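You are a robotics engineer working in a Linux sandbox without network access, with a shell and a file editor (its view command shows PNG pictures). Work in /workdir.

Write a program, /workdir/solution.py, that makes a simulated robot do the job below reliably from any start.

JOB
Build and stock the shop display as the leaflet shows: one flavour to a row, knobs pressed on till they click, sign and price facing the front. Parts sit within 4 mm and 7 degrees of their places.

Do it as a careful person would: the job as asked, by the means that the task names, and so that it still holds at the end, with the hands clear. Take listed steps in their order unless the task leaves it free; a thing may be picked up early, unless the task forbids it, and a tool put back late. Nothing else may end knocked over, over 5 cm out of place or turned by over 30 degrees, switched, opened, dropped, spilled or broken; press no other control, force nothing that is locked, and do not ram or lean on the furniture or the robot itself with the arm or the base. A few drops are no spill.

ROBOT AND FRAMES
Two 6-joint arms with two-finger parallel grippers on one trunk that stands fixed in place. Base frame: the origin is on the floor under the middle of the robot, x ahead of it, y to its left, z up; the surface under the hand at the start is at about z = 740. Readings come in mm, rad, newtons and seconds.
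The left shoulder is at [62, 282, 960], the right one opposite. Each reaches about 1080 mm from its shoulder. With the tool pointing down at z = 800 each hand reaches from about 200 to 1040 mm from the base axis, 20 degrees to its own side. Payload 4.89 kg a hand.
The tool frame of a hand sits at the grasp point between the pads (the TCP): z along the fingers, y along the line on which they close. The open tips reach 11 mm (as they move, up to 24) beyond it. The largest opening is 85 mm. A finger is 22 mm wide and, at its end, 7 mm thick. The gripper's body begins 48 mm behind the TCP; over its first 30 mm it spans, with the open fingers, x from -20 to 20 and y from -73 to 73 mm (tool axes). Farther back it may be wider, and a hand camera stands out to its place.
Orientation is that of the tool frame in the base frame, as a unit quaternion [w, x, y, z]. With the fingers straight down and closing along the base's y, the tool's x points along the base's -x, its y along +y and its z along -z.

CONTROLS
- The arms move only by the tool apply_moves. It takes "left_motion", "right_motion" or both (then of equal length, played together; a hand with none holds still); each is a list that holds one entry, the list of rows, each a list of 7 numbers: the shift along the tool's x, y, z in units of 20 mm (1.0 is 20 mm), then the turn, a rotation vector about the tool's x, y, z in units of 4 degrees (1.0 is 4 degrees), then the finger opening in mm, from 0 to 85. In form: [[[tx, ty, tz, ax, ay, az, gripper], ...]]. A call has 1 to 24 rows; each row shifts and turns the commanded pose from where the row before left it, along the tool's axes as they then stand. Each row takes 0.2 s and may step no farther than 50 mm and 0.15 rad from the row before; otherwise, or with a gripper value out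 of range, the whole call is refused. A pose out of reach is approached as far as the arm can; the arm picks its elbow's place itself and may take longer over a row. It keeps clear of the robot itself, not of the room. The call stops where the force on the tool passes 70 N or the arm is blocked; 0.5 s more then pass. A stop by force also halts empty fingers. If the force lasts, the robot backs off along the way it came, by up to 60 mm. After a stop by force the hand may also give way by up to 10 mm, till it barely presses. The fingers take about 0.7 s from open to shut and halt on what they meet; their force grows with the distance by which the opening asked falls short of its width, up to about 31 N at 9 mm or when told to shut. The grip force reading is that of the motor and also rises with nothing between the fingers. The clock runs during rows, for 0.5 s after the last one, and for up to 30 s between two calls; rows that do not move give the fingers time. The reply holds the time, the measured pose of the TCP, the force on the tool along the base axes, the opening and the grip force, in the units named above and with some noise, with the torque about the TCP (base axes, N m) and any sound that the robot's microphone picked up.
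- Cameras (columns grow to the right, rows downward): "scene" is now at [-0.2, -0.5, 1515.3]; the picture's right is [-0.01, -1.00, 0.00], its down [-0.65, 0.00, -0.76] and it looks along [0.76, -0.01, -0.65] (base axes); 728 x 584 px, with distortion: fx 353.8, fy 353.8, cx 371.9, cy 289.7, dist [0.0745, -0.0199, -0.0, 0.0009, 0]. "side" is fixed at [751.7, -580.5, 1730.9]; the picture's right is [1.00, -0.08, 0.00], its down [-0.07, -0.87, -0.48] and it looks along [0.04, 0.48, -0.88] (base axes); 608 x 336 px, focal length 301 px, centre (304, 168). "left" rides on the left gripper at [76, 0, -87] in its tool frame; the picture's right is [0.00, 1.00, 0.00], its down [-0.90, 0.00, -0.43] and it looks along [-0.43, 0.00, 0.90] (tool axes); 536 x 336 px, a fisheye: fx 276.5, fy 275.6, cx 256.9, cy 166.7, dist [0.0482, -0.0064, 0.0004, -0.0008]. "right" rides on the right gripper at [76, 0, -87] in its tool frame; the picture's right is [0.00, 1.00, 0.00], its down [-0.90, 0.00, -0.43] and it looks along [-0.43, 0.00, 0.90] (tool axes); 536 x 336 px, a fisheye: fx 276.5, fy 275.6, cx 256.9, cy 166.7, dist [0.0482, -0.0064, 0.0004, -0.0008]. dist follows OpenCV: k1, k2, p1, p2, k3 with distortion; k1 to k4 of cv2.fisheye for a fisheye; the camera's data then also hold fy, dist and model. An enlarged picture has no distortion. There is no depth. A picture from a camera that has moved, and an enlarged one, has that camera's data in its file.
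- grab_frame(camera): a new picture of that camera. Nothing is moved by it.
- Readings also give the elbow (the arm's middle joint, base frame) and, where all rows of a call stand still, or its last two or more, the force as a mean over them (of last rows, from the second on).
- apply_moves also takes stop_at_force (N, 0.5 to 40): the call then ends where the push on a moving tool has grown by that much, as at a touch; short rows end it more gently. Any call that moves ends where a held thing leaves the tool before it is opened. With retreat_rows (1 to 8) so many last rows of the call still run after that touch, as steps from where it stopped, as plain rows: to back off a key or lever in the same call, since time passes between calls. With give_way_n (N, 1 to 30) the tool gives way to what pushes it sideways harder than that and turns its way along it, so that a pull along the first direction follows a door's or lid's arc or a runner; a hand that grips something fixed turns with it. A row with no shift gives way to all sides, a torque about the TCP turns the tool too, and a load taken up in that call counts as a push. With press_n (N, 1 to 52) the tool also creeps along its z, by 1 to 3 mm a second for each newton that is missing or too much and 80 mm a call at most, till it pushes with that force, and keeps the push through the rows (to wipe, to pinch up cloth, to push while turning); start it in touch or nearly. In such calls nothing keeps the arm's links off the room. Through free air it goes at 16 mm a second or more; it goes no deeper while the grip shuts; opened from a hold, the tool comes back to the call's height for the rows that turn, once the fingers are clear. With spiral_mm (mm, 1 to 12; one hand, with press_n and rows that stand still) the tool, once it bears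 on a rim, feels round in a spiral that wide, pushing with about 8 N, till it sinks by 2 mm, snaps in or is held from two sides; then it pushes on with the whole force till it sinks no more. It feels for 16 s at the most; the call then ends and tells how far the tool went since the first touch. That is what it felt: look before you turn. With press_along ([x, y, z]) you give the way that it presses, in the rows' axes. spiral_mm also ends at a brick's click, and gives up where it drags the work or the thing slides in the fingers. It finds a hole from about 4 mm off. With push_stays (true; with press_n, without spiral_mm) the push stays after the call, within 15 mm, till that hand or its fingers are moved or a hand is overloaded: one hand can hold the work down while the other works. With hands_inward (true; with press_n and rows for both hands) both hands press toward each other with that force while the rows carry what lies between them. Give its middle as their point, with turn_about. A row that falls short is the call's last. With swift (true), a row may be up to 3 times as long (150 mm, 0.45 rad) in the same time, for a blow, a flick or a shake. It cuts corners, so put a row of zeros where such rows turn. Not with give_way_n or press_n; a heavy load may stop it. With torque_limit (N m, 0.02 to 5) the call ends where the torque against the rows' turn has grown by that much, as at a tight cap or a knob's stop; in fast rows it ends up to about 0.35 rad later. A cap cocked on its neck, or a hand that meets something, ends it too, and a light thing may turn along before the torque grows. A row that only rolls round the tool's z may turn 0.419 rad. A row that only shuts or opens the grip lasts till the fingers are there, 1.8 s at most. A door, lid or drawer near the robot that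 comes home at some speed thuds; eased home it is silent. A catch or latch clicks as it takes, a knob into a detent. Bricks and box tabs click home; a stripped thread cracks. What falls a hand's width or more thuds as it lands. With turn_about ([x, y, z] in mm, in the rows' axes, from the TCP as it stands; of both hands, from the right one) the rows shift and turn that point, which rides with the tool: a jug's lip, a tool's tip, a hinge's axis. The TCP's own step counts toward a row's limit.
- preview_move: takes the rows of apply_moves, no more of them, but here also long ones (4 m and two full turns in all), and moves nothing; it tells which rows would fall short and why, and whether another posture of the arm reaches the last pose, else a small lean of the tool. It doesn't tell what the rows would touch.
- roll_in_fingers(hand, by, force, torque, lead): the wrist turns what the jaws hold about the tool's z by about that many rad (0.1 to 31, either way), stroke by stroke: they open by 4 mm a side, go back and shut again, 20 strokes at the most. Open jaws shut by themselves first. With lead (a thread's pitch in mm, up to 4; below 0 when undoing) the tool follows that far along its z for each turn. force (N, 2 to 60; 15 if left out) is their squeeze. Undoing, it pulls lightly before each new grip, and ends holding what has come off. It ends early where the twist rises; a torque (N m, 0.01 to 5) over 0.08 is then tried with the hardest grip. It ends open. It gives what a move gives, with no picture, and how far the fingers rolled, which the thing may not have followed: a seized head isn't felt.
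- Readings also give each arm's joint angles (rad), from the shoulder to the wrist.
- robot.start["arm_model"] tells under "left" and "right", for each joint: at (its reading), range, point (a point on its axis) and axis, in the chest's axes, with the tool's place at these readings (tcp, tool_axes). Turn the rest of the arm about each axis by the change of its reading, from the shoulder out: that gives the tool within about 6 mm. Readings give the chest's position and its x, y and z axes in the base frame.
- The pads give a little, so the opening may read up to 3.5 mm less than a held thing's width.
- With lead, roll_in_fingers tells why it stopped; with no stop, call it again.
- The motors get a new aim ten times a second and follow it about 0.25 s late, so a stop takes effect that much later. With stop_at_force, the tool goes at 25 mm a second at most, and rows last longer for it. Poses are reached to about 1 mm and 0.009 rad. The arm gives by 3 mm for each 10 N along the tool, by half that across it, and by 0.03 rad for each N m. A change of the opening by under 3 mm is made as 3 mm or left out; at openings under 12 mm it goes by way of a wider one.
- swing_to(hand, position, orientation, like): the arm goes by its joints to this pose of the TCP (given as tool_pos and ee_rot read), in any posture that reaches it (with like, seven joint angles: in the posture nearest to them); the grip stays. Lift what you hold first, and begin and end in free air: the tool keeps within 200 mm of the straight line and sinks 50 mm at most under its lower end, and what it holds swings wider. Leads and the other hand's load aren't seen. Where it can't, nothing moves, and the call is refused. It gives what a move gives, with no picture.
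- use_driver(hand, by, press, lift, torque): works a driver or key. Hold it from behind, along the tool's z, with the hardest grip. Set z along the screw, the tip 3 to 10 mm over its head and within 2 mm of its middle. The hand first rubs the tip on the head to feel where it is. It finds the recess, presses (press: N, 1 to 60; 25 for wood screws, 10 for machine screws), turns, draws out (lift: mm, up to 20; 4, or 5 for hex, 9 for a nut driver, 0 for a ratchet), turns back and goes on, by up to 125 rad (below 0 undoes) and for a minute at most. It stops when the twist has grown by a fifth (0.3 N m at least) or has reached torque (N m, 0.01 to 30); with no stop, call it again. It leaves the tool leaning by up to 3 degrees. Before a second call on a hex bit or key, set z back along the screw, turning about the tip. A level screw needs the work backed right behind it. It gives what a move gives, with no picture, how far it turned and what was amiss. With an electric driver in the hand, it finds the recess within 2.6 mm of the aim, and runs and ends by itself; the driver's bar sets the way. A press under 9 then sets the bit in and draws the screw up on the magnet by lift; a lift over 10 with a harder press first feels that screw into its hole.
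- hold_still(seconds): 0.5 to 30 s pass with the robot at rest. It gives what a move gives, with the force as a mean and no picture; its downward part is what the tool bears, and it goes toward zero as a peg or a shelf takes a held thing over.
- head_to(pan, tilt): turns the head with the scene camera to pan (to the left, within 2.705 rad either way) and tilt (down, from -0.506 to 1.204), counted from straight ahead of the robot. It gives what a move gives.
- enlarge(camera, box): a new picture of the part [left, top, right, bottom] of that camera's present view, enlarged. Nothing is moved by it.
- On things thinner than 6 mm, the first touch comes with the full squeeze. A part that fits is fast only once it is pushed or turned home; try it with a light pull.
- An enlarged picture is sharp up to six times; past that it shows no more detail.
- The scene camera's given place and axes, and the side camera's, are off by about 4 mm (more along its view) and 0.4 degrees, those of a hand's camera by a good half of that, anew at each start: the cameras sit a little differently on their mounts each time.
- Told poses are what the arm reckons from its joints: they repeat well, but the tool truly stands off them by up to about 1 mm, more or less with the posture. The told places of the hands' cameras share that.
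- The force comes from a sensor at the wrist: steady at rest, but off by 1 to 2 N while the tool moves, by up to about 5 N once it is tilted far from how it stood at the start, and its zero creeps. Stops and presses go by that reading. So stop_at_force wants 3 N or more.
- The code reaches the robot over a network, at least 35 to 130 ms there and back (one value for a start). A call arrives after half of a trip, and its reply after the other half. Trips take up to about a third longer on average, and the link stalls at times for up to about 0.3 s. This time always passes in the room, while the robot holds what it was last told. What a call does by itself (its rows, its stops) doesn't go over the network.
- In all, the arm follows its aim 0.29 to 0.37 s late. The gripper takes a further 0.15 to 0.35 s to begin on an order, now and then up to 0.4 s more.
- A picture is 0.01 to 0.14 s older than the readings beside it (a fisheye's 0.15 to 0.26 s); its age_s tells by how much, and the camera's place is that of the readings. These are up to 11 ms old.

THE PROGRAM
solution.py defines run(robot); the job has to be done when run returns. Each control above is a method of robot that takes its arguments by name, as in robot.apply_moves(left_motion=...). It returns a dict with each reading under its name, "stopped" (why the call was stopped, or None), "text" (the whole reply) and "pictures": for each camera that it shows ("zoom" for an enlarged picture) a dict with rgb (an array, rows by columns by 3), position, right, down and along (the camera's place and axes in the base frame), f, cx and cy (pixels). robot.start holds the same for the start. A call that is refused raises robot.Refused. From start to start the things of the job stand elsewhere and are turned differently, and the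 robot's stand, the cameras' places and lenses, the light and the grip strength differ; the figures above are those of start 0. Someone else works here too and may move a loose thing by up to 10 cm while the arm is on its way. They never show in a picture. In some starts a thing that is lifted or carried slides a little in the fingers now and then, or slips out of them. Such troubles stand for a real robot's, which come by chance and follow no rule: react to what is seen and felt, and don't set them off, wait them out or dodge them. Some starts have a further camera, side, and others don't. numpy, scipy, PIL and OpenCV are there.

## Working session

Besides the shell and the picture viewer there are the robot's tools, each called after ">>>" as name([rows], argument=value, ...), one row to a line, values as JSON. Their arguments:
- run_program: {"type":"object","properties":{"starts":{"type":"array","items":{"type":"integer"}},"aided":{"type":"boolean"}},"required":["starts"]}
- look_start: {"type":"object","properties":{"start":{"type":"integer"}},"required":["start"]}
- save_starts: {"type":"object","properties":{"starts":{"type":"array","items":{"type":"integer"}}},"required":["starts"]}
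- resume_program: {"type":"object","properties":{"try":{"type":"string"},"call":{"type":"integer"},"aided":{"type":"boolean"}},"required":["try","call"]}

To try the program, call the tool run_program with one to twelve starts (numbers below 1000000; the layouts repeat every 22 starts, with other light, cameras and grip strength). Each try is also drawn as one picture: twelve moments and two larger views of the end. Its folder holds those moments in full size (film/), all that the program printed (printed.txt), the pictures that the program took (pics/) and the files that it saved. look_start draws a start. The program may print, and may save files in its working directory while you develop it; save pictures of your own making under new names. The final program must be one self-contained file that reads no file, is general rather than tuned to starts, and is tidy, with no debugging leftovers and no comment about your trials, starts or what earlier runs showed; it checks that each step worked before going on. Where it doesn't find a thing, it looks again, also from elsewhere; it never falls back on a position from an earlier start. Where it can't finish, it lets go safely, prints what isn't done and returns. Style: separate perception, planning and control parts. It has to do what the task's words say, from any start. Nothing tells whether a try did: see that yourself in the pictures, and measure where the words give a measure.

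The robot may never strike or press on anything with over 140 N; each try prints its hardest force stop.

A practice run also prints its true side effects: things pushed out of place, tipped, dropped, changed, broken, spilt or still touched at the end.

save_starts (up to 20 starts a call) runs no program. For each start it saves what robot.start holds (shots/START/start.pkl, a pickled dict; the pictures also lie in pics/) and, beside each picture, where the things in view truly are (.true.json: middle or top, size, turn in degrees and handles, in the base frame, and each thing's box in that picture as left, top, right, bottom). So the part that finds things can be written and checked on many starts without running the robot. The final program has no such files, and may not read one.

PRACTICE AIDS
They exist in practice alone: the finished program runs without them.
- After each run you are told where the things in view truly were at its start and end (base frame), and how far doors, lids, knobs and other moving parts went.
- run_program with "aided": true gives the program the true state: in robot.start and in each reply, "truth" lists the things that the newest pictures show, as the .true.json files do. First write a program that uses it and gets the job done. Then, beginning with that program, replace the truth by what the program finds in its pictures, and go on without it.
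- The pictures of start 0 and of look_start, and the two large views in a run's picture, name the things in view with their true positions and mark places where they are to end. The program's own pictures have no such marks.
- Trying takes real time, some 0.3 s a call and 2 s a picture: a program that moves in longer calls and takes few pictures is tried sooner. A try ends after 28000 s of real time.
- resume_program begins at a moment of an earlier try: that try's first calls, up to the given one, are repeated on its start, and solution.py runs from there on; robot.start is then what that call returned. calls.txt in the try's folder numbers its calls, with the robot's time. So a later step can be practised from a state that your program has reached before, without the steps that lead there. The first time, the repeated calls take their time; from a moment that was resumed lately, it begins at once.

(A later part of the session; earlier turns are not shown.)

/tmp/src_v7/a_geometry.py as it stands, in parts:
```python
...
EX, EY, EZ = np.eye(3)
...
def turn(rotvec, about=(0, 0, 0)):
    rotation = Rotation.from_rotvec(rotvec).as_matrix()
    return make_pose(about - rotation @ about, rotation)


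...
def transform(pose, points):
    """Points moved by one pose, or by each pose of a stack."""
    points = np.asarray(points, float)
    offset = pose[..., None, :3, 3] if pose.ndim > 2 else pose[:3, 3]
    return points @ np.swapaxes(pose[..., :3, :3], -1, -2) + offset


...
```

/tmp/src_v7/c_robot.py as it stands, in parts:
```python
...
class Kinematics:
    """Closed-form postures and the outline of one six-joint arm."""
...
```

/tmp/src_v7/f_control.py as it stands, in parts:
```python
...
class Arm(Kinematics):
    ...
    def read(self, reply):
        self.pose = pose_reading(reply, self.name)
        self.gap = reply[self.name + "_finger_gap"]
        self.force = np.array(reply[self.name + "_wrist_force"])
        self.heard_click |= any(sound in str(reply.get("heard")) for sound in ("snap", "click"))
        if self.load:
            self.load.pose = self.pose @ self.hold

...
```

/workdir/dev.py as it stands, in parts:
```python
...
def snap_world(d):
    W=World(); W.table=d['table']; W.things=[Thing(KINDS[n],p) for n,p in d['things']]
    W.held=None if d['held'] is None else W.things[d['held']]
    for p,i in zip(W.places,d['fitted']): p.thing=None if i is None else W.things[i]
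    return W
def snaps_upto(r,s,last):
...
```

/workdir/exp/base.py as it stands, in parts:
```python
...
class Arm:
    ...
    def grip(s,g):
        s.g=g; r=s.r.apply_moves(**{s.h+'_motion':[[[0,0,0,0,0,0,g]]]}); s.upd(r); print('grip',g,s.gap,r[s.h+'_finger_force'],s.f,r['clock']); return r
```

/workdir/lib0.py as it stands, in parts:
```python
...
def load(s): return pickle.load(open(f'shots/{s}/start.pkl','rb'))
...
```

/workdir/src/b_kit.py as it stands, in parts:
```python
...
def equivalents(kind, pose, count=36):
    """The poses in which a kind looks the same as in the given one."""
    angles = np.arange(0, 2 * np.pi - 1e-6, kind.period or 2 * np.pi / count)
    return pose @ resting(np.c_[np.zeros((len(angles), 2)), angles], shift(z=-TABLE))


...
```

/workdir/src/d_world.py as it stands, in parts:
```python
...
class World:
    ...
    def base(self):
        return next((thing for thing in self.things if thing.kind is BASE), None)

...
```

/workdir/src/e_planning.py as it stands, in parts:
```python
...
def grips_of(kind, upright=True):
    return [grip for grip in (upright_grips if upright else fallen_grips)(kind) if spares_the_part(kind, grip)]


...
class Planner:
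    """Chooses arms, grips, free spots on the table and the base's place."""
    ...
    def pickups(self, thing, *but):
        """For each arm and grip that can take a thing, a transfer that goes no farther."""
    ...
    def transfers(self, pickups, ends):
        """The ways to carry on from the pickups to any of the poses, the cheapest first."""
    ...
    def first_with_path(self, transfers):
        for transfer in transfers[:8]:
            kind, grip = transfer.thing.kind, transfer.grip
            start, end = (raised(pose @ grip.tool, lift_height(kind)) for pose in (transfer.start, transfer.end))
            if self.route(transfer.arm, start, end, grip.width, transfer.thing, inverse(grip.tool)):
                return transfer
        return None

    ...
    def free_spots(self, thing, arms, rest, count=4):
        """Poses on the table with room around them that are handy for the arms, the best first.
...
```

```bash
cd /workdir && cat src/g_job.py | head -330
```

```text
# ======================================================================================
# Control: getting about and looking around
# ======================================================================================

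class Scout:
    """Moves the hands through free air and keeps the knowledge of the table up to date."""

    def __init__(self, robot):
        self.arms = [Arm(robot, name) for name in ("left", "right")]
        self.eyes = Eyes(robot, self.arms)
        self.world = World()
        self.planner = Planner(self.world, self.arms)
        self.dismissed = []  # points that looked odd from afar but held no part
        self.puzzling = []  # points where a part seemed to be but a close look didn't bear it out
        self.vain_surveys = 0

    def move(self, arm, goal):
        path = self.planner.route(arm, arm.command, goal, max(arm.gap, arm.opening), arm.load, arm.hold)
        if path is None:
            raise Trouble(f"no free way for the {arm.name} arm")
        arm.travel(path)

    def park(self, *arms):
        for arm in arms:
            if length((arm.pose - parking_pose(arm))[:3, 3]) > 20:
                self.move(arm, parking_pose(arm))

    def go(self, arm, goal):
        """Takes an arm, with what it holds, to a pose, once the other is out of the way."""
        self.park(*(other for other in self.arms if other is not arm))
        self.move(arm, goal)

    def arms_by_nearness(self, point):
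        return sorted(self.arms, key=lambda arm: length(arm.shoulder - point))

    def look_at(self, arm, target, distance, yaw=0.0):
        """A view of a point from a hand, at about that distance, or None if the hand can't get there."""
        for tool in (viewpoint(arm, target, distance + more, yaw) for more in (0, 45, 90)):
            if tool is not None and hand_gaps(arm, tool[None], FULL_OPENING, self.planner.obstacles())[0] > 20:
                self.go(arm, tool)
                arm.set_fingers(FULL_OPENING)
                return self.eyes.from_hand(arm)
        return None

    def look_around(self, target, distance):
        """Close views of a point from two sides, as far as the hands get there."""
        views = []
        for arm, yaw in itertools.product(self.arms_by_nearness(target), (-55, 55, 0, -110, 110)):
            if len(views) < 2:
                views += filter(None, [self.look_at(arm, target, distance, yaw * DEG)])
        return views

    def face_mark(self, thing, distance):
        """A view of a part from the side that its mark faces, or None."""
        target, options = thing.middle(), []
        for arm, yaw in itertools.product(self.arms_by_nearness(target), sorted(range(-150, 151, 30), key=abs)):
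            if (tool := viewpoint(arm, target, distance, yaw * DEG)) is not None:
                options.append((thing.kind.mark.facing(thing.pose, (tool @ CAMERA_IN_TOOL)[:3, 3]), arm, yaw * DEG))
        return first_of(self.look_at(arm, target, distance, yaw)
                        for facing, arm, yaw in sorted(options, key=lambda option: -option[0]) if facing > 0.5)

    def identify(self, point, kinds, instead_of=None):
        """Looks at a point from close by and takes note of the part that lies there; tells if there is one."""
        world, size = self.world, max(kind.size.max() for kind in kinds)
        head_view = self.eyes.from_head(point + (60 + size / 2) * lattice((-1, 1), (-1, 1), (0, 0.5)))
        views = self.look_around(point, 210 + 0.4 * size)
        world.things, hints = world.others(instead_of), [instead_of.pose] if instead_of else []
        options = [world.identify(views, head_view, point, kind, hints) for kind in kinds if views]
        _, thing = max(options, key=lambda option: option[0], default=(0, None))
        note("identified", *((thing.kind.name, "up %.2f" % thing.pose[2, 2], thing.middle()) if thing else (None, point)))  #D
        if thing is None:
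            return False
        world.things.append(thing)
        self.planner.moved_aside += [thing] * self.planner.moved_aside.count(instead_of)
        if (mark := thing.kind.mark) and max(mark.facing(thing.pose, view.eye) for view in views) < 0.7:
            if view := self.face_mark(thing, 230):
                world.check_side(view, thing)
        return True

    def inspect(self, thing):
        """Makes sure which way up and round a part is; one that turns up at the same spot again is taken as it seems."""
        if any(length(thing.middle() - point) < 10 for point in self.puzzling):
            thing.sure = True
        elif not self.identify(thing.middle(), [thing.kind], thing):
            self.world.upset = True
            self.puzzling.append(thing.middle())
            raise Trouble(f"the {thing.kind.name} is not seen from close by")

    def sweep(self):
        """Views of the table from the hands, one after another, for as long as parts are missing."""
        middle = self.world.table.mean(0)
        for (x, yaw), y in itertools.product(((100, 0), (-170, 0), (160, 70), (-60, -70)), (0, -330, 330)):
            target = np.r_[middle + (x, y), TABLE]
            arm = self.arms_by_nearness(target)[0]
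            if self.world.missing() and (view := self.look_at(arm, target, 380, yaw * DEG)):
                yield view

    def find_base(self, overview):
        """Finds the base and, roughly, the parts around it."""
        world = self.world
        world.things, world.table = [], find_table(overview)
        if seen := sight_base(overview, world.table):
            world.things.append(Thing(BASE, on_table(seen.pose)))
            self.eyes.line_up(overview, seen.pose, world.base.pose)
        for view in itertools.chain([overview], self.sweep()):
            world.find_missing(view)
            if world.base:
                return world.base
        raise Trouble("the base is not to be seen")

    def calibrate(self):
        """Tunes the cameras on the base, and finds the table and the parts."""
        self.park(*self.arms)
        overview = self.eyes.overview()
        base = self.find_base(overview)
        views = [view for arm, yaw in itertools.product(self.arms, (-60, 0, 60))
                 if (view := self.look_at(arm, base.middle(), 300, yaw * DEG))]
        if not self.eyes.calibrate(base, overview, views):
            raise Trouble("the cameras don't agree on the base")
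        self.world.things, self.world.table = [base], find_table(overview)
        for view in [overview] + views:
            self.world.find_missing(view)

    def lost_kinds(self):
        return [kind for kind in self.world.missing() if kind in PARTS]

    def track_down(self, view):
        """Takes a close look at what a view leaves unexplained, as long as parts are missing."""
        for _ in range(4):
            points = [point for point in self.world.strays(view)
                      if all(length((point - other)[:2]) > 25 for other in self.dismissed)] if self.lost_kinds() else []
            if not points:
                return
            self.world.upset = True
            if not self.identify(points[0], self.lost_kinds()):
                self.dismissed.append(points[0])

    def survey(self):
        """Looks over the table from the head and, as long as parts are missing, from the hands."""
        world = self.world
        self.park(*self.arms)
        view = self.eyes.overview()
        if not world.display_stands(view) and not world.find_display(view):
            raise Trouble("the display is not to be seen")
        world.check_loose(view)
        self.track_down(view)
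        place = world.next_place()
        if world.upset and place and place.kind in self.lost_kinds():
            self.identify(transform(world.goal(place), place.kind.middle), [place.kind])
        for view in self.sweep():
            world.check_loose(view)
            self.track_down(view)
        if self.lost_kinds():
            self.dismissed, self.vain_surveys = [], self.vain_surveys + 1
        else:
            world.upset, self.vain_surveys = False, 0


# ======================================================================================
# Control: handling the parts
# ======================================================================================

class Handler:
    """Picks parts up, and puts them down or into their places."""

    def __init__(self, scout):
        self.scout, self.eyes, self.world, self.planner = scout, scout.eyes, scout.world, scout.planner

    def check_target(self, arm, thing, tolerance):
        """Whether a look from the hand shows a part where it was expected, or None if it doesn't tell."""
        expected = thing.pose
        if thing.kind is SIGN:
            span = thing.middle() + lattice((-200, 200), (-200, 200), (-60, 60))
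            self.world.check_loose(self.eyes.from_head(span), thing)
            if np.all(np.less(misfit(SIGN, thing.pose, expected), (4, DEG))):
                thing.pose = expected
        view, from_head = self.eyes.from_hand(arm), thing.pose
        if thing.kind is BASE:
            seen = self.world.fit_display([view])
            self.world.check_loose(view)
        else:
            seen = thing in self.world.check_loose(view, thing) or (thing in self.world.things and None)
        if thing.kind is SIGN and thing.upright:  # its ends are out of the hand's view
            thing.pose = thing.pose @ shift((inverse(thing.pose) @ from_head)[0, 3])
        distance, angle = misfit(thing.kind, thing.pose, expected)
        return seen and bool(distance < tolerance and angle < 12 * DEG)

    def grasp(self, transfer):
        """Closes the fingers on a part; returns its pose in the tool's frame."""
        arm, thing, grip = transfer.arm, transfer.thing, transfer.grip
        name, lift = thing.kind.name, lift_height(thing.kind)
        relative = inverse(thing.pose) @ transfer.start
        opening = arm.opening = min(grip.width + transfer.spare_opening, FULL_OPENING)
        self.scout.go(arm, raised(transfer.start @ grip.tool, lift))
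        if self.check_target(arm, thing, 12) is False:
            raise Trouble(f"the {name} is not where it was")
        tool = thing.pose @ relative @ grip.tool
        if hand_gaps(arm, tool[None], opening, self.planner.obstacles(thing))[0] < 0.3:
            raise Trouble(f"no room to take the {name}")
        arm.settle(raised(tool, lift), tolerance=1.0, tries=1)
        if arm.feel_down(lift - 2, 7.0, 5.0) or self.check_target(arm, thing, 3.5) is False:
            arm.rise(tool[2, 3] + lift - arm.pose[2, 3])
            self.check_target(arm, thing, 0)
            raise Trouble(f"the {name} has moved")
        arm.settle(thing.pose @ relative @ grip.tool, tolerance=0.7, tries=2)
        hold = inverse(arm.pose) @ thing.pose @ relative
        arm.set_fingers(0)
        note("gripped", name, arm.gap, hold[:3, 3] - inverse(grip.tool)[:3, 3])  #D
        if not grip.width - 5 < arm.gap < grip.width + 3:
            arm.set_fingers(opening)
            arm.rise(lift)
            if thing.kind is not BASE:
                self.world.forget(thing, fallen=True)
            raise Trouble(f"the fingers missed the {name}")
        return shift(y=-transform(hold @ grip.tool, EZ * 15)[1]) @ hold

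    def pick(self, transfer):
        self.planner.tried.append((transfer.arm, transfer.grip))
        transfer.arm.take(transfer.thing, self.grasp(transfer))
        self.planner.tried.clear()
        self.world.held = transfer.thing
        transfer.arm.rise(lift_height(transfer.thing.kind))

    def check_hold(self, arm, views):
        """Finds how the part sits in the fingers."""
        arm.load.pose = arm.pose @ arm.firm_hold
        seen, slid = self.world.fit_held(views, arm.pose)
        if not seen:
            raise Trouble(f"the {arm.load.kind.name} is not seen in the fingers")
        arm.hold = inverse(arm.pose) @ arm.load.pose
        if slid:
            arm.firm_hold = arm.hold

    def release(self, arm):
        lift = lift_height(arm.load.kind)
        self.world.held = None
        arm.let_go(arm.load_width + RELEASE_GAP)
        arm.rise(lift, 10.0)

    def put_down(self, transfer):
        """Stands the held part on the table."""
        arm, thing, lift = transfer.arm, transfer.thing, lift_height(transfer.thing.kind)
        self.scout.go(arm, raised(transfer.end @ transfer.grip.tool, lift))
        if self.world.fit_held([self.eyes.from_hand(arm)], arm.pose)[0]:
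            arm.hold = inverse(arm.pose) @ thing.pose
        arm.settle(raised(transfer.end, lift - 10) @ inverse(arm.hold), tolerance=1.0, tries=1)
        if not arm.feel_down(lift - 18, 8.0, 5.0):
            arm.feel_down(20, 5.0, 2.0)
        self.release(arm)
        thing.pose = shift(*(thing.pose - transfer.end)[:2, 3]) @ transfer.end
        thing.sure = transfer.start[2, 2] > 0.8 and thing.upright
        if not self.check_target(arm, thing, 12) and thing in self.world.things:
            thing.sure = False

    def views_of(self, arm, kind):
        """The hand's view and, for the long parts, the head's as well."""
        if kind not in (SHELF, SIGN):
            return [self.eyes.from_hand(arm)]
        return [self.eyes.from_hand(arm, 215), self.eyes.from_head(self.world.display_span(150 if kind is SHELF else 250))]

    def align(self, arm, place, twist, height):
        """Looks, and brings the held part to a height above its place; returns how far off it was."""
        world = self.world
        views = self.views_of(arm, place.kind)
        if not world.fit_display(views) and not world.find_display(views[0]):
            raise Trouble("the display is not where it was")
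        world.fit_seated(views, [support.thing for support in place.supports])
        self.check_hold(arm, views)
        goal = world.goal(place) @ twist
        ends = np.outer((-PEG_X, PEG_X) if place.kind in (SHELF, SIGN) else (0,), EX)
        off = length(transform(raised(goal, height), ends) - transform(arm.load.pose, ends)).max()
        above = arm.load.pose[2, 3] - goal[2, 3]
        if length((goal - arm.load.pose)[:2, 3]) > 12:
            self.scout.move(arm, raised(goal @ inverse(arm.hold), max(above, lift_height(place.kind))))
            return off
        if above > height + 5:
            arm.glide(raised(goal, above) @ inverse(arm.load.pose), 10.0)
            if arm.feel_down(above - height, 8.0, 5.0):
                arm.rise(8)
                return off
        arm.settle(raised(goal, height) @ inverse(arm.hold), transform(arm.hold, ends))
        return off

    def insert(self, arm, place, twist):
        """Lowers the held part into its place till it rests there."""
        hover, tight = place.depth + 4, place.kind is KNOB
        for attempt in range(4):
            for _ in range(4):
                if self.align(arm, place, twist, hover) < 2.5:
                    break
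            level = self.world.goal(place)[2, 3]
            touched = arm.feel_down(hover + 6, 6.0, 2.0)
            short = arm.load.pose[2, 3] - level
            note("insert", place.name, touched, short, arm.force)  #D
            if 2.5 < short < hover and (attempt or tight):
                arm.press_down(9.0, spiral_mm=4.0)
                short = arm.load.pose[2, 3] - level
                note("spiral", short)  #D
            if -3 < short < (4 if attempt or tight else 2.5):
                return
            arm.rise(max(hover - short, 5))
        raise Trouble(f"the {place.name} doesn't go in")

    def push_knob(self, arm, knob, stance):
        """Presses a knob home with the tips of the shut fingers."""
        tool = turn(swing(stance[:3, 2], -EZ), stance[:3, 3]) @ stance
        if arm.slack(raised(tool[None], LIFT))[0] < 5:
            tool = stance.copy()
        tool[:3, 3] = transform(knob.pose, EZ * KNOB.size[2]) - tool[:3, 2] * tip_reach(0)
        self.scout.go(arm, raised(tool, 50))
        arm.set_fingers(0)
        if arm.feel_down(60, 6.0, 4.0):
            arm.press_down(45.0)
        note("push", arm.heard_click)  #D
        arm.rise(LIFT)
        arm.set_fingers(FULL_OPENING / 2)

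    def check_seat(self, arm, thing, expected):
        """Finds where a part has come to rest, from more sides if in doubt; tells whether it was seen."""
        views = self.views_of(arm, thing.kind)
        self.world.fit_display(views)
        thing.pose = expected
        seen, sure = self.world.fit_placed(views, thing)
        if not sure:
            thing.pose = expected
            views = self.scout.look_around(thing.middle(), 230 + 0.4 * thing.kind.size.max())
            seen, _ = self.world.fit_placed(views, thing)
        return seen
```

```bash
cd /workdir && sed -n 330,546p src/g_job.py; cat exp/fallsim.py; cat dev.py
```

```text
        return seen

    def fit(self, transfer, place):
        """Takes a part to its place and checks that it sits there."""
        arm, thing, world = transfer.arm, transfer.thing, self.world
        twist = inverse(world.goal(place)) @ transfer.end
        self.pick(transfer)
        self.scout.go(arm, raised(world.goal(place) @ twist @ transfer.grip.tool, lift_height(thing.kind)))
        arm.heard_click = False
        self.insert(arm, place, twist)
        if place.kind is KNOB:
            arm.press_down(32.0)
            note("press", arm.heard_click, arm.load.pose[2, 3] - world.goal(place)[2, 3], arm.force)  #D
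        self.release(arm)
        seen = self.check_seat(arm, thing, world.goal(place) @ twist)
        if place.kind is KNOB and seen and not arm.heard_click and length((thing.pose - world.goal(place))[:2, 3]) < 3:
            self.push_knob(arm, thing, transfer.end @ transfer.grip.tool)
            seen = self.check_seat(arm, thing, world.goal(place) @ twist)
        if place.kind is KNOB and arm.heard_click:
            thing.pose, place.clicked = world.goal(place), True
        elif not seen:
            world.forget(thing, fallen=True)
            raise Trouble(f"the {place.name} is not seen in its place")
        elif not world.in_place(thing, place):
            raise Trouble(f"the {place.name} doesn't sit right")
        place.thing = thing

    def slide_base(self, transfer):
        """Pinches the base between two pockets and draws it over the table."""
        arm, world = transfer.arm, self.world
        self.grasp(transfer)
        hold = inverse(arm.pose) @ world.base.pose
        track = self.planner.base_track(transfer.end) @ inverse(world.base.pose) @ arm.command
        arm.play(tool_poses(along_path([arm.coordinates(pose) for pose in track], 5.0, 0.025)), rest=2, stop_at_force=20.0)
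        world.move_display(arm.pose @ hold)
        arm.set_fingers(transfer.grip.width + transfer.spare_opening)
        arm.rise(LIFT)
        view = self.eyes.from_hand(arm)
        if not world.fit_display([view], 10.0) and not world.find_display(view):
            raise Trouble("the base is not where it was drawn")

    def free_hand(self, arm, right_here):
        """After a trouble: stands what the hand still holds on a free spot or right here, or notes that it is lost."""
        thing, arm.load = arm.load, None
        arm.play([], rest=6)
        if arm.gap > 3:
            arm.take(thing, arm.hold)
            arm.rise(max(TABLE + 170 - arm.pose[2, 3], 10))
            if not right_here and (transfer := self.planner.drop_off(arm)):
                self.put_down(transfer)
                return
            arm.feel_down(arm.pose[2, 3] - TABLE, 5.0, 5.0)
            self.release(arm)
        else:
            self.world.held = None
            arm.rise(25)
        self.world.forget(thing, fallen=True)


# ======================================================================================
# Control: the job
# ======================================================================================

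class Job:
    """Carries out the leaflet's steps in their order, and takes up the thread after a trouble."""

    PATIENCE = 30  # moves that may pass without one more part in its place

    def __init__(self, robot):
        self.scout = Scout(robot)
        self.handler = Handler(self.scout)
        self.setbacks, self.last_setback = (Trouble, robot.Refused, ValueError, cv2.error), None
        self.arms, self.world, self.planner = self.scout.arms, self.scout.world, self.scout.planner
        self.calibrated = self.checked = False
        self.base_goal = None

    def put_aside(self, transfer):
        self.handler.pick(transfer)
        self.handler.put_down(transfer)
        self.planner.moved_aside.append(transfer.thing)

    def base_is_handy(self):
        pose = self.world.base.pose
        if self.base_goal is not None and misfit(BASE, pose, self.base_goal)[0] < 15:
            return misfit(BASE, pose, self.base_goal)[1] < 5 * DEG
        return self.planner.stretch(pose[None])[0] < 1 and abs(wrap(yaw_of(pose) + np.pi / 2)) < 12 * DEG

    def set_out_base(self):
        """One move toward having the base within reach and facing the robot."""
        planner = self.planner
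        goal = self.base_goal = planner.base_goal()
        note("base goal", goal[:2, 3], yaw_of(goal) / DEG)  #D
        in_the_way = planner.in_the_way(goal)
        if in_the_way:
            room = [BASE.solids[0].moved(pose) for pose in planner.base_track(goal)]
            transfer = first_of(planner.clear_away(thing, room) for thing in in_the_way)
            if transfer is None:
                raise Trouble("no room can be made for the base")
            self.put_aside(transfer)
        elif transfer := planner.base_grip(goal):
            self.handler.slide_base(transfer)

    def fill(self, place):
        """One move toward filling a place."""
        world, kind = self.world, place.kind
        if not world.loose(kind):
            raise Trouble(f"no {kind.name} is to be found")
        transfer, final = self.planner.next_transfer(place)
        if transfer is None:
            for thing in world.loose(kind):
                thing.sure = False
            self.planner.moved_aside.clear()
            raise Trouble(f"no way to get at the {kind.name}")
        note("plan", place.name, final, transfer.thing.kind.name, transfer.arm.name, transfer.cost, transfer.arm.coordinates(transfer.end @ transfer.grip.tool)[3:] / DEG)  #D
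        if final:
            self.handler.fit(transfer, place)
        else:
            self.put_aside(transfer)

    def check_display(self):
        """Looks the finished display over, and reopens the places whose parts don't sit right."""
        world = self.world
        self.scout.park(*self.arms)
        front = self.scout.eyes.from_head(world.display_span())
        views = self.scout.look_around(transform(world.base.pose, (0, 0, 60)), 340)
        world.fit_display(views + [front])
        carrying = [support for place in world.places for support in place.supports]
        for place in world.places:
            thing, expected = place.thing, place.thing.pose
            if place in carrying or place.clicked:
                continue
            if not world.fit_placed(views, thing)[1]:
                thing.pose = expected
                if not world.fit_placed(self.scout.look_around(thing.middle(), 250), thing)[0]:
                    world.forget(thing, fallen=True)
                    continue
            if place.kind in (SIGN, PRICE):
                world.check_side(front, thing)
            if not world.in_place(thing, place):
                place.thing = None
        self.checked = all(place.thing for place in world.places)

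    def next_move(self):
        world = self.world
        place = world.next_place()
        unsure = [thing for thing in world.loose(*PARTS) if not thing.sure]
        if not self.calibrated:
            self.scout.calibrate()
            self.calibrated = True
            if world.missing():
                self.scout.survey()
        elif place is None:
            self.check_display()
        elif unsure:
            self.scout.inspect(unsure[0])
        elif landed := [thing for thing in world.loose(place.kind) if thing.kind is not KNOB and world.in_place(thing, place)]:
            place.thing = landed[0]
        elif transfer := self.planner.tidy_up():
            note("plan tidy False", transfer.thing.kind.name, transfer.arm.name, transfer.cost, transfer.start[:3, 2], transfer.end[:3, 2], transfer.end[:3, 3])  #D
            self.put_aside(transfer)
        elif not self.base_is_handy() and not any(thing.kind in TUBS for thing in world.fitted()):
            self.set_out_base()
        else:
            self.fill(place)

    def free_hands(self, troubles):
        for arm in self.arms:
            if arm.load:
                self.handler.free_hand(arm, right_here=troubles > 3)

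    def recover(self, troubles):
        self.free_hands(troubles)
        for arm in self.arms:
            if troubles > 1 and arm.pose[2, 3] < TABLE + 200:
                arm.rise(30)
        if self.calibrated and (troubles > 1 or self.world.missing()):
            self.scout.survey()

    def attempt(self, action, *arguments):
        """Carries out an action; tells whether it went without trouble."""
        try:
            action(*arguments)
        except self.setbacks as setback:
            note("TROUBLE", setback, "" if isinstance(setback, Trouble) else __import__("traceback").format_exc())  #D
            self.last_setback = setback
            return False
        return True

    def work(self):
        most, idle, troubles = 0, 0, 0
        while not self.checked and idle < self.PATIENCE and self.scout.vain_surveys < 4:
            ready = not troubles or self.attempt(self.recover, troubles)
            troubles = 0 if ready and self.attempt(self.next_move) else troubles + 1
            fitted = len(self.world.fitted())
            most, idle = max(most, fitted), 0 if fitted > most else idle + 1

    def finish(self):
        """Lets go, clears the hands away and prints whatever isn't done."""
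        reason = self.last_setback
        for troubles in range(2, 6):
            if self.attempt(self.free_hands, troubles) and self.attempt(self.scout.park, *self.arms):
                break
        places = self.world.places
        undone = [place.name + " not in its place" for place in places if not place.thing]
        undone += [place.name + " not heard to click" for place in places
                   if place.kind is KNOB and place.thing and not place.clicked]
        if undone or not self.checked:
            print("Not done:", ", ".join(undone) or "the last check", f"(last trouble: {reason})")
        else:
            print("The display is built and stocked.")


def run(robot):
    job = Job(robot)
    start_notes(job)  #D
    job.work()
    job.finish()
from exp.plansim import *
import collections
rng=np.random.default_rng(int(os.environ.get('SEED',0))); st=load(0); arms=[Kinematics(n,st) for n in('left','right')]
def setup(s,kind):
    W=world_of(s); P=Planner(W,arms); g=P.base_goal()
    for t in P.in_the_way(g):
        P.reserved=[BASE.solids[0].moved(p) for p in P.base_track(g)]
        x=P.set_aside(t); P.reserved=[]
        if x: t.pose=x.end
    W.base.pose=g
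    places=[p for p in W.places if p.kind is kind]; target=places[rng.integers(len(places))]
    for p in W.places:
        if p is target: break
        t=min(W.loose(p.kind),key=lambda t:length(t.middle()-g[:3,3])); t.pose=W.goal(p); p.thing=t
    t=min(W.loose(kind),key=lambda t:length(t.middle()-g[:3,3])); return W,P,t,target
def drop(W,t,target,rest):
    a,b=t.middle()[:2],W.goal(target)[:2,3]
    for _ in range(300):
        xy=a+(b-a)*rng.uniform()+rng.normal(size=2)*50
        h=max([h for r,h in W.levels() if inside_by(r,xy)>8],default=None)
        if h is None: continue
        t.pose=raised(resting(np.r_[xy,rng.uniform(0,7)][None],rest)[0],h)
        if part_gaps(t.kind,t.pose[None],solids_of(W.others(t)))[0]>-1.5: return h
for name in sys.argv[1].split(','):
    kind=[k for k in KIT if k.name.startswith(name)][0]
    for r,rest in enumerate(kind.rests):
        if r==0: continue
        res=[]; t0=time.time()
        for i in range(int(sys.argv[2])):
            s=int(rng.integers(11)); W,P,t,target=setup(s,kind); h=drop(W,t,target,rest); p0=t.pose; steps=''
            while W.astray() and len(steps)<6:
                x=P.tidy_up()
                if not x: break
                steps+='b' if x.thing is not t else 'u' if x.end[2,2]>.8 else 'l'; x.thing.pose=x.end; P.moved_aside.append(x.thing)
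            res.append(steps if not W.astray() else 'FAIL(%s s%d %s %s h%d)'%(steps,s,transform(inverse(W.base.pose)@p0,kind.middle)[:2].round(),(inverse(W.base.pose)@p0)[:2,2].round(1),h))
        print(kind.name,kind.falls[r-1].astype(int),'%.0fs'%(time.time()-t0),' '.join(res),flush=True)
import glob,os,time,sys
for f in sorted(glob.glob('/workdir/src/[a-e]*.py')): exec(compile(open(f).read(),f,'exec'))
def note(*a): pass
def flat_pose(x,y,z,yaw): return shift(x,y,z)@turn(EZ*yaw)
def snapshot(v): pass
def delta(*a): return 0
from lib0 import load,truth,views,show
NAMES={'display base':BASE,'short post':SHORT_POST,'display shelf':SHELF,'tall post':TALL_POST,'header sign':SIGN,'price block':PRICE,'spiral cracker tub':BROWN_TUB,'macaroni tub':RED_TUB,'cheese stick tub':YELLOW_TUB}
def mkview(v,start):
    p=v['pic']; R=Rotation.from_matrix(np.c_[p['right'],p['down'],p['along']]).as_matrix()
    w=View(v['cam'],p['rgb'],make_pose(p['position'],R),p['f'],(p['cx'],p['cy']))
    w.blockers=[s for n,(P,g) in v['tools'].items() for s in Kinematics(n,start).outline(P,g)]
    return w
def true_things(s):
    return [Thing(NAMES[t['name']],flat_pose(*t['centre'][:2],TABLE,t['yaw']*DEG)) for t in truth(s) if t['name'] in NAMES]
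def draw(view,things,img=None):
    img=view.rgb.copy() if img is None else img
    for t in things:
        for s in t.solids():
            h=cv2.convexHull((view.project(s.corners())*8).astype(np.int32)); cv2.polylines(img,[h],True,(255,0,255),1,cv2.LINE_AA,3)
        a=view.project(transform(t.pose,[[0,0,t.kind.size[2]],[0,-25,t.kind.size[2]]]))
        if t.kind.period>4: cv2.line(img,*[tuple(int(q) for q in b) for b in a],(0,255,0),2)
    return img
def disc(c,r): return np.asarray(c)[:2]+r*ring(8)[:,:2]
def draw_edges(view,things,allthings=None,reach=1.5,k=2):
    img=cv2.resize(view.rgb,None,fx=k,fy=k,interpolation=cv2.INTER_CUBIC)
    for t in things:
        R=measure_edges(view,t,opaque_solids(allthings or things,t),reach)
        for r in R:
            p=((view.project(r[:3])+.5)*k-.5)*8; ok=abs(r[6])<3*np.hypot(.4*r[7],.12)
            cv2.circle(img,(int(p[0]),int(p[1])),9,(255,255,255) if r[8]<.2 else (0,255,0) if ok else (255,0,255),-1,cv2.LINE_AA,3)
    return img
def calibrated(s):
    st=load(s); L=views(s); V=[mkview(v,st) for v in L]
    w=stitch(V[:3]); w.blockers=V[0].blockers; tab=find_table(w)
    B=[v for v,l in zip(V,L) if l['tag']=='base']; O=[v for v,l in zip(V,L) if l['tag']=='over']
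    T=true_things(s); b=[t for t in T if t.kind is BASE][0]
    flat=(20,20,.01,1e-4,1e-4,.2)
    m=Matcher(w,BASE,w.outline(w.blockers,10)).search(disc(b.pose[:2,3],40))
    b0=Thing(BASE,m.pose); fit_edges([w],[Unknown([b0],b0.pose,flat)],[b0],6)
    w.pose=b.pose@inverse(b0.pose)@w.pose; told={v.camera:v.pose for v in B}; hand=(2.5,2.5,3,.005,.005,.005)
    fit_edges(B+[w],[Unknown([b],b.pose,flat)],[b],10,dict(left=hand,right=hand,scene=(20,20,20,.02,.02,.02)))
    new={v.camera:v.pose for v in B}
    for v in O: v.pose=v.pose@inverse(told[v.camera])@new[v.camera]
    return T,w,B,O,tab
def regress(kind,rows):
    R=np.vstack(rows); R=R[(R[:,8]>.5)&(np.abs(R[:,6])<2)]; parts=list(kind.solids)+list(kind.hollows)
    for i,p in enumerate(parts):
        r=R[R[:,9]==i]
        if len(r)<20: continue
        q=r[:,:3]-p.pose[:3,3]; n=r[:,3:6]; hollow=i>=len(kind.solids)
        top=q[:,2]>p.half[2]-max(p.fillets)-.3; bot=q[:,2]<-p.half[2]+max(p.fillets)+.3
        if p.round: A=np.c_[n[:,:2],dot(n[:,:2],unit(q[:,:2])),n[:,2]*top,n[:,2]*bot]; lab='dx dy dr top bot'
        else: A=np.c_[n[:,:2],n[:,:2]*np.sign(q[:,:2])*(np.abs(q[:,:2])>p.half[:2]-1),n[:,2]*top,n[:,2]*bot]; lab='dx dy hx hy top bot'
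        w=np.ones(len(r))
        for _ in range(8):
            x=np.linalg.solve(A.T@(A*w[:,None])+.3*np.eye(A.shape[1]),A.T@(w*r[:,6])); e=r[:,6]-A@x; w=1/(1+(e/.25)**2)
        print(kind.name,i,p.pose[:2,3],len(r),' '.join('%s %.2f'%z for z in zip(lab.split(),x)),'mad %.2f'%np.median(np.abs(e)))
def local_rows(view,t,T,reach=2):
    R=measure_edges(view,t,opaque_solids(T,t),reach); R[:,:3]=transform(inverse(t.pose),R[:,:3]); R[:,3:6]=R[:,3:6]@t.pose[:3,:3]; return R
import pickle
KINDS={k.name:k for k in KIT}
def run_dir(r,s=None):
    return sorted(glob.glob('/workdir/runs/%03d_start%s'%(r,'*' if s is None else s)))[0]
def snaps(r,s=None):
    out={}
    with open(run_dir(r,s)+'/snaps.pkl','rb') as f:
        while True:
            try: d=pickle.load(f)
            except EOFError: break
            out[d['n']]=d
    return out
_K={}
def snap_view(d):
    if not _K:
        st=load(0)
        for n in('left','right'): _K[n]=Kinematics(n,st)
    v=View(d['camera'],cv2.imdecode(d['jpg'],1)[...,::-1].copy(),d['pose'],d['f'],d['c']); v.tone=d['tone'] if d['tone'] is not None else v.tone
    v.blockers=[s for n,P,g in d['arms'] for s in _K[n].outline(P,min(g,85))]
    return v
def snap_world(d):
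    W=World(); W.table=d['table']; W.things=[Thing(KINDS[n],p) for n,p in d['things']]
    W.held=None if d['held'] is None else W.things[d['held']]
    for p,i in zip(W.places,d['fitted']): p.thing=None if i is None else W.things[i]
    return W
def snaps_upto(r,s,last):
    out={}
    with open(run_dir(r,s)+'/snaps.pkl','rb') as f:
        while True:
            try: d=pickle.load(f)
            except EOFError: break
            if d['n']>last: break
            out[d['n']]=d
    return out
def crop(S,n,kind,m=None,k=3,half=None):
    v=snap_view(S[n]); W=snap_world(S[m or n]); t=min((t for t in W.things if t.kind is kind),key=lambda t:length(t.middle()-v.eye))
    e=draw_edges(v,[t],W.things,1.5,k); p=(v.project(t.middle())*k).astype(int); r=int(k*(half or .75*kind.size.max())*v.focal/length(t.middle()-v.eye))
    return np.clip(e[max(p[1]-r,0):p[1]+r,max(p[0]-r,0):p[0]+r]*1.5,0,255).astype(np.uint8)
```

```bash
cd /workdir && cat > exp/dbg254.py <<'E'
from dev import *
S=snaps_upto(28,254,200); n=max(S); W=snap_world(S[n]); st=load(0); arms=[Kinematics(k,st) for k in('left','right')]
P=Planner(W,arms)
t=[t for t in W.things if not t.upright][0]
print(t.kind.name,t.pose.round(2),W.base.pose[:2,3])
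pk=P.pickups(t)
print(len(grips_of(t.kind,False)),len(pk))
for p in pk:
    tool=p.start@p.grip.tool; print(p.arm.name,round(p.cost,1),'z in part',p.grip.tool[:3,2].round(2),'world z',tool[:3,2].round(2),'x',tool[:3,0].round(2))
for rest in t.kind.rests:
    print('rest',rest[:3,2].round(2))
    for arm in arms:
        sp=P.free_spots(t,[arm,arm],rest); print(arm.name,[s[:3,3].round() for s in sp],[s[:3,2].round(1) for s in sp])
        own=[p for p in pk if p.arm is arm]
        for s in sp:
            ends=equivalents(t.kind,s); ends=np.vstack([ends, turn(EZ * np.pi, transform(s, t.kind.middle)) @ ends])
            tr=P.transfers(own,ends); print('  ',len(tr),[round(x.cost,1) for x in tr[:3]], bool(P.first_with_path(tr)))
E
python3 -c "exec(open('exp/dbg254.py').read())"; cat src/c_robot.py
```

```text
tall post [[  -0.     -0.      1.    863.42]
 [   1.     -0.      0.   -311.74]
 [  -0.      1.      0.    752.11]
 [   0.      0.      0.      1.  ]] [740.09692622 -32.80997713]
90 13
right 1.5 z in part [1. 0. 0.] world z [ 0.  0. -1.] x [-1. -0. -0.]
right 1.6 z in part [1. 0. 0.] world z [ 0.  0. -1.] x [-1. -0. -0.]
right 1.9 z in part [1. 0. 0.] world z [ 0.  0. -1.] x [-1. -0. -0.]
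right 1.5 z in part [0.97 0.   0.26] world z [ 0.26  0.   -0.97] x [-0.97 -0.   -0.26]
right 1.5 z in part [0.97 0.   0.26] world z [ 0.26  0.   -0.97] x [-0.97 -0.   -0.26]
right 1.9 z in part [0.97 0.   0.26] world z [ 0.26  0.   -0.97] x [-0.97 -0.   -0.26]
right 1.4 z in part [0.87 0.   0.5 ] world z [ 0.5   0.   -0.87] x [-0.87 -0.   -0.5 ]
right 1.6 z in part [0.87 0.   0.5 ] world z [ 0.5   0.   -0.87] x [-0.87 -0.   -0.5 ]
right 2.0 z in part [0.87 0.   0.5 ] world z [ 0.5   0.   -0.87] x [-0.87 -0.   -0.5 ]
right 3.4 z in part [0.87 0.   0.5 ] world z [ 0.5   0.   -0.87] x [-0.87 -0.   -0.5 ]
right 1.5 z in part [0.71 0.   0.71] world z [ 0.71  0.   -0.71] x [-0.71 -0.   -0.71]
right 1.8 z in part [0.71 0.   0.71] world z [ 0.71  0.   -0.71] x [-0.71 -0.   -0.71]
right 2.3 z in part [0.71 0.   0.71] world z [ 0.71  0.   -0.71] x [-0.71 -0.   -0.71]
rest [0. 0. 1.]
left [array([771., 385., 740.]), array([715., 217., 740.]), array([799., 273., 740.]), array([813., 329., 740.])] [array([0., 0., 1.]), array([0., 0., 1.]), array([0., 0., 1.]), array([0., 0., 1.])]
   0 [] False
   0 [] False
   0 [] False
   0 [] False
right [array([ 855., -301.,  740.]), array([ 813., -329.,  740.]), array([ 855., -357.,  740.]), array([ 897., -273.,  740.])] [array([0., 0., 1.]), array([0., 0., 1.]), array([0., 0., 1.]), array([0., 0., 1.])]
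   0 [] False
   0 [] False
   0 [] False
   0 [] False
rest [ 0. -1.  0.]
left [array([742., 231., 752.]), array([868., 483., 752.]), array([924., 483., 752.]), array([798., 385., 752.])] [array([-1.,  0.,  0.]), array([-1.,  0.,  0.]), array([-1.,  0.,  0.]), array([-1.,  0.,  0.])]
   0 [] False
   0 [] False
   0 [] False
   0 [] False
right [array([ 896., -315.,  752.]), array([ 924., -273.,  752.]), array([ 840., -329.,  752.]), array([ 952., -315.,  752.])] [array([-1.,  0.,  0.]), array([-1.,  0.,  0.]), array([-1.,  0.,  0.]), array([-1.,  0.,  0.])]
   12 [np.float64(2.0), np.float64(2.1), np.float64(2.1)] True
   12 [np.float64(2.0), np.float64(2.1), np.float64(2.1)] True
   12 [np.float64(2.0), np.float64(2.1), np.float64(2.1)] True
   12 [np.float64(2.0), np.float64(2.1), np.float64(2.1)] True


# ======================================================================================
# Model of the robot
# ======================================================================================

UPPER_ARM, FOREARM, WRIST_LINK, TOOL_LINK, SIDE_OFFSET = 425.0, 392.0, 100.0, 241.9, 134.0
FULL_OPENING = 85.0
PAD_HALF_WIDTH = 11.0
CAMERA_IN_TOOL = make_pose((76.3, 0, -86.5), np.array([[0, -0.9026, -0.4305], [1, 0, 0],
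                                                       [0, -0.4305, 0.9026]]))


def tool_poses(coordinates):
    """Poses from rows of x, y, z, yaw, roll and tilt.

    With all angles zero the fingers point down and close along y.  Tilt leans them about
    the line on which they close, away from the hand's camera.
    """
    coordinates = np.asarray(coordinates, float)
    rows = coordinates.reshape(-1, 6)
    poses = np.tile(np.eye(4), (len(rows), 1, 1))
    poses[:, :3, 3] = rows[:, :3]
    angles = np.c_[rows[:, 3:5], np.pi - rows[:, 5]]
    poses[:, :3, :3] = Rotation.from_euler("ZXY", angles).as_matrix()
    return poses.reshape(coordinates.shape[:-1] + (4, 4))


def tip_reach(opening):
    """How far the finger tips stand beyond the tool point."""
    return 24.7 - 0.97 * (57 - np.sqrt(57 ** 2 - (opening / 2 - 5) ** 2))


def finger_solids(opening):
    tip, face = tip_reach(opening), opening / 2
    solids = []
    for side in (-1, 1):
        knuckle = (0, side * (face + 26), tip - 50)
        elbow = (0, side * (58 + 0.08 * opening), -63 - 0.25 * opening)
        solids += [box((-11, 11), (side * face, side * (face + 7.5)), (tip - 37.5, tip)),
                   box((-8, 8), (side * (face + 7.5), side * (face + 14)), (tip - 40, tip - 6)),
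                   bar((0, side * (face + 8), tip - 38), (0, side * 14, -80), 34, 12),
                   bar((0, side * (face + 10), tip - 43), (0, side * (face + 33), tip - 51), 28, 12),
                   bar(knuckle, elbow, 28, 13)]
    return solids


HAND_SOLIDS = [box((-20, 20), (-26, 26), (-75, -48)),
               box((-20, 20), (-43, 43), (-102, -66)),
               box((-55, -30), (-17, 17), (-120, -83)),
               bar((36, 0, -121), (72, 0, -104), 11),
               box((-13, 13), (-17, 17), (-13, 13)).moved(shift(82, 0, -100) @ turn(EY * -25 * DEG)),
               cylinder(0, 0, (-297, -100), 78)]
CAMERA_GUARD = bar((22, 0, -72), (76, 0, -96), 30)  # fills the hollow between palm and camera


class Kinematics:
    """Closed-form postures and the outline of one six-joint arm."""

    def __init__(self, name, start):
        self.name = name
        self.inward = 1 if name == "right" else -1
        self.shoulder = np.add(start["chest position"], start["arm_model"][name]["point"][0])

    def solve(self, poses):
        """The joints' centres and a few joint angles for a stack of tool poses."""
        along = poses[:, :3, 2]
        wrist = poses[:, :3, 3] - TOOL_LINK * along
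        offset = wrist - self.shoulder
        distance = np.maximum(length(offset[:, :2]), SIDE_OFFSET + 1)
        heading = np.arctan2(offset[:, 1], offset[:, 0]) - self.inward * np.arcsin(SIDE_OFFSET / distance)
        ahead = np.stack([np.cos(heading), np.sin(heading), 0 * heading], -1)
        across = self.inward * np.cross(EZ, ahead)
        pitch = np.arctan2(dot(along, ahead), -along[:, 2])
        link = np.cos(pitch)[:, None] * ahead + np.sin(pitch)[:, None] * EZ
        forearm_end = wrist - WRIST_LINK * link - SIDE_OFFSET * across
        out, up = dot(forearm_end - self.shoulder, ahead), forearm_end[:, 2] - self.shoulder[2]
        stretch = np.hypot(out, up)
        cosine = (stretch ** 2 - UPPER_ARM ** 2 - FOREARM ** 2) / (2 * UPPER_ARM * FOREARM)
        bend = np.arccos(np.clip(cosine, -1, 1))
        lean = np.arctan2(out, up) - np.arctan2(FOREARM * np.sin(bend), UPPER_ARM + FOREARM * np.cos(bend))
        elbow = self.shoulder + UPPER_ARM * (np.sin(lean)[:, None] * ahead + np.cos(lean)[:, None] * EZ)
        return dict(heading=heading, across=across, link=link, wrist=wrist, elbow=elbow,
                    forearm_end=forearm_end, stretch=stretch, splay=np.arcsin(dot(along, across)),
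                    roll=np.arctan2(dot(poses[:, :3, 1], link), -dot(poses[:, :3, 0], link)))

    def slack(self, poses):
        """How many mm of reach are to spare; negative where a pose is out of reach."""
        joints = self.solve(poses)
        usable = (np.abs(joints["roll"]) < 166 * DEG) & (np.abs(joints["splay"]) < 62 * DEG)
        spare = np.minimum(UPPER_ARM + FOREARM - 9 - joints["stretch"], joints["stretch"] - 300)
        return np.where(usable, spare, -100.0)

    def coordinates(self, pose):
        """The row for tool_poses, with the yaw on the branch that the wrist can turn through."""
        yaw, roll, pitch = Rotation.from_matrix(pose[:3, :3]).as_euler("ZXY")
        heading = self.solve(pose[None])["heading"][0]
        return np.r_[pose[:3, 3], heading + wrap(yaw - heading), roll, wrap(np.pi - pitch)]

    def links(self, poses):
        """Start, end and radius of each link behind the hand."""
        joints = self.solve(poses)
        across, elbow, end = joints["across"], joints["elbow"], joints["forearm_end"]
        return [(self.shoulder + 138 * across, elbow + 138 * across, 60),
                (elbow - 50 * across, elbow + 200 * across, 62),
                (elbow, end, 45),
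                (end - 55 * across, end + SIDE_OFFSET * across, 42),
                (joints["wrist"] - (WRIST_LINK + 55) * joints["link"], joints["wrist"], 42)]

    def outline(self, pose, opening):
        hand = [solid.moved(pose) for solid in HAND_SOLIDS + finger_solids(opening)]
        return hand + [bar(a[0], b[0], 2 * radius) for a, b, radius in self.links(pose[None])]

    def link_spheres(self, poses):
        steps = np.linspace(0, 1, 6)[None, :, None]
        links = self.links(poses)[2:]
        centres = [a[:, None] + steps * (b - a)[:, None] for a, b, _ in links]
        return np.concatenate(centres, 1), np.repeat([radius + 4.0 for *_, radius in links], 6)
```

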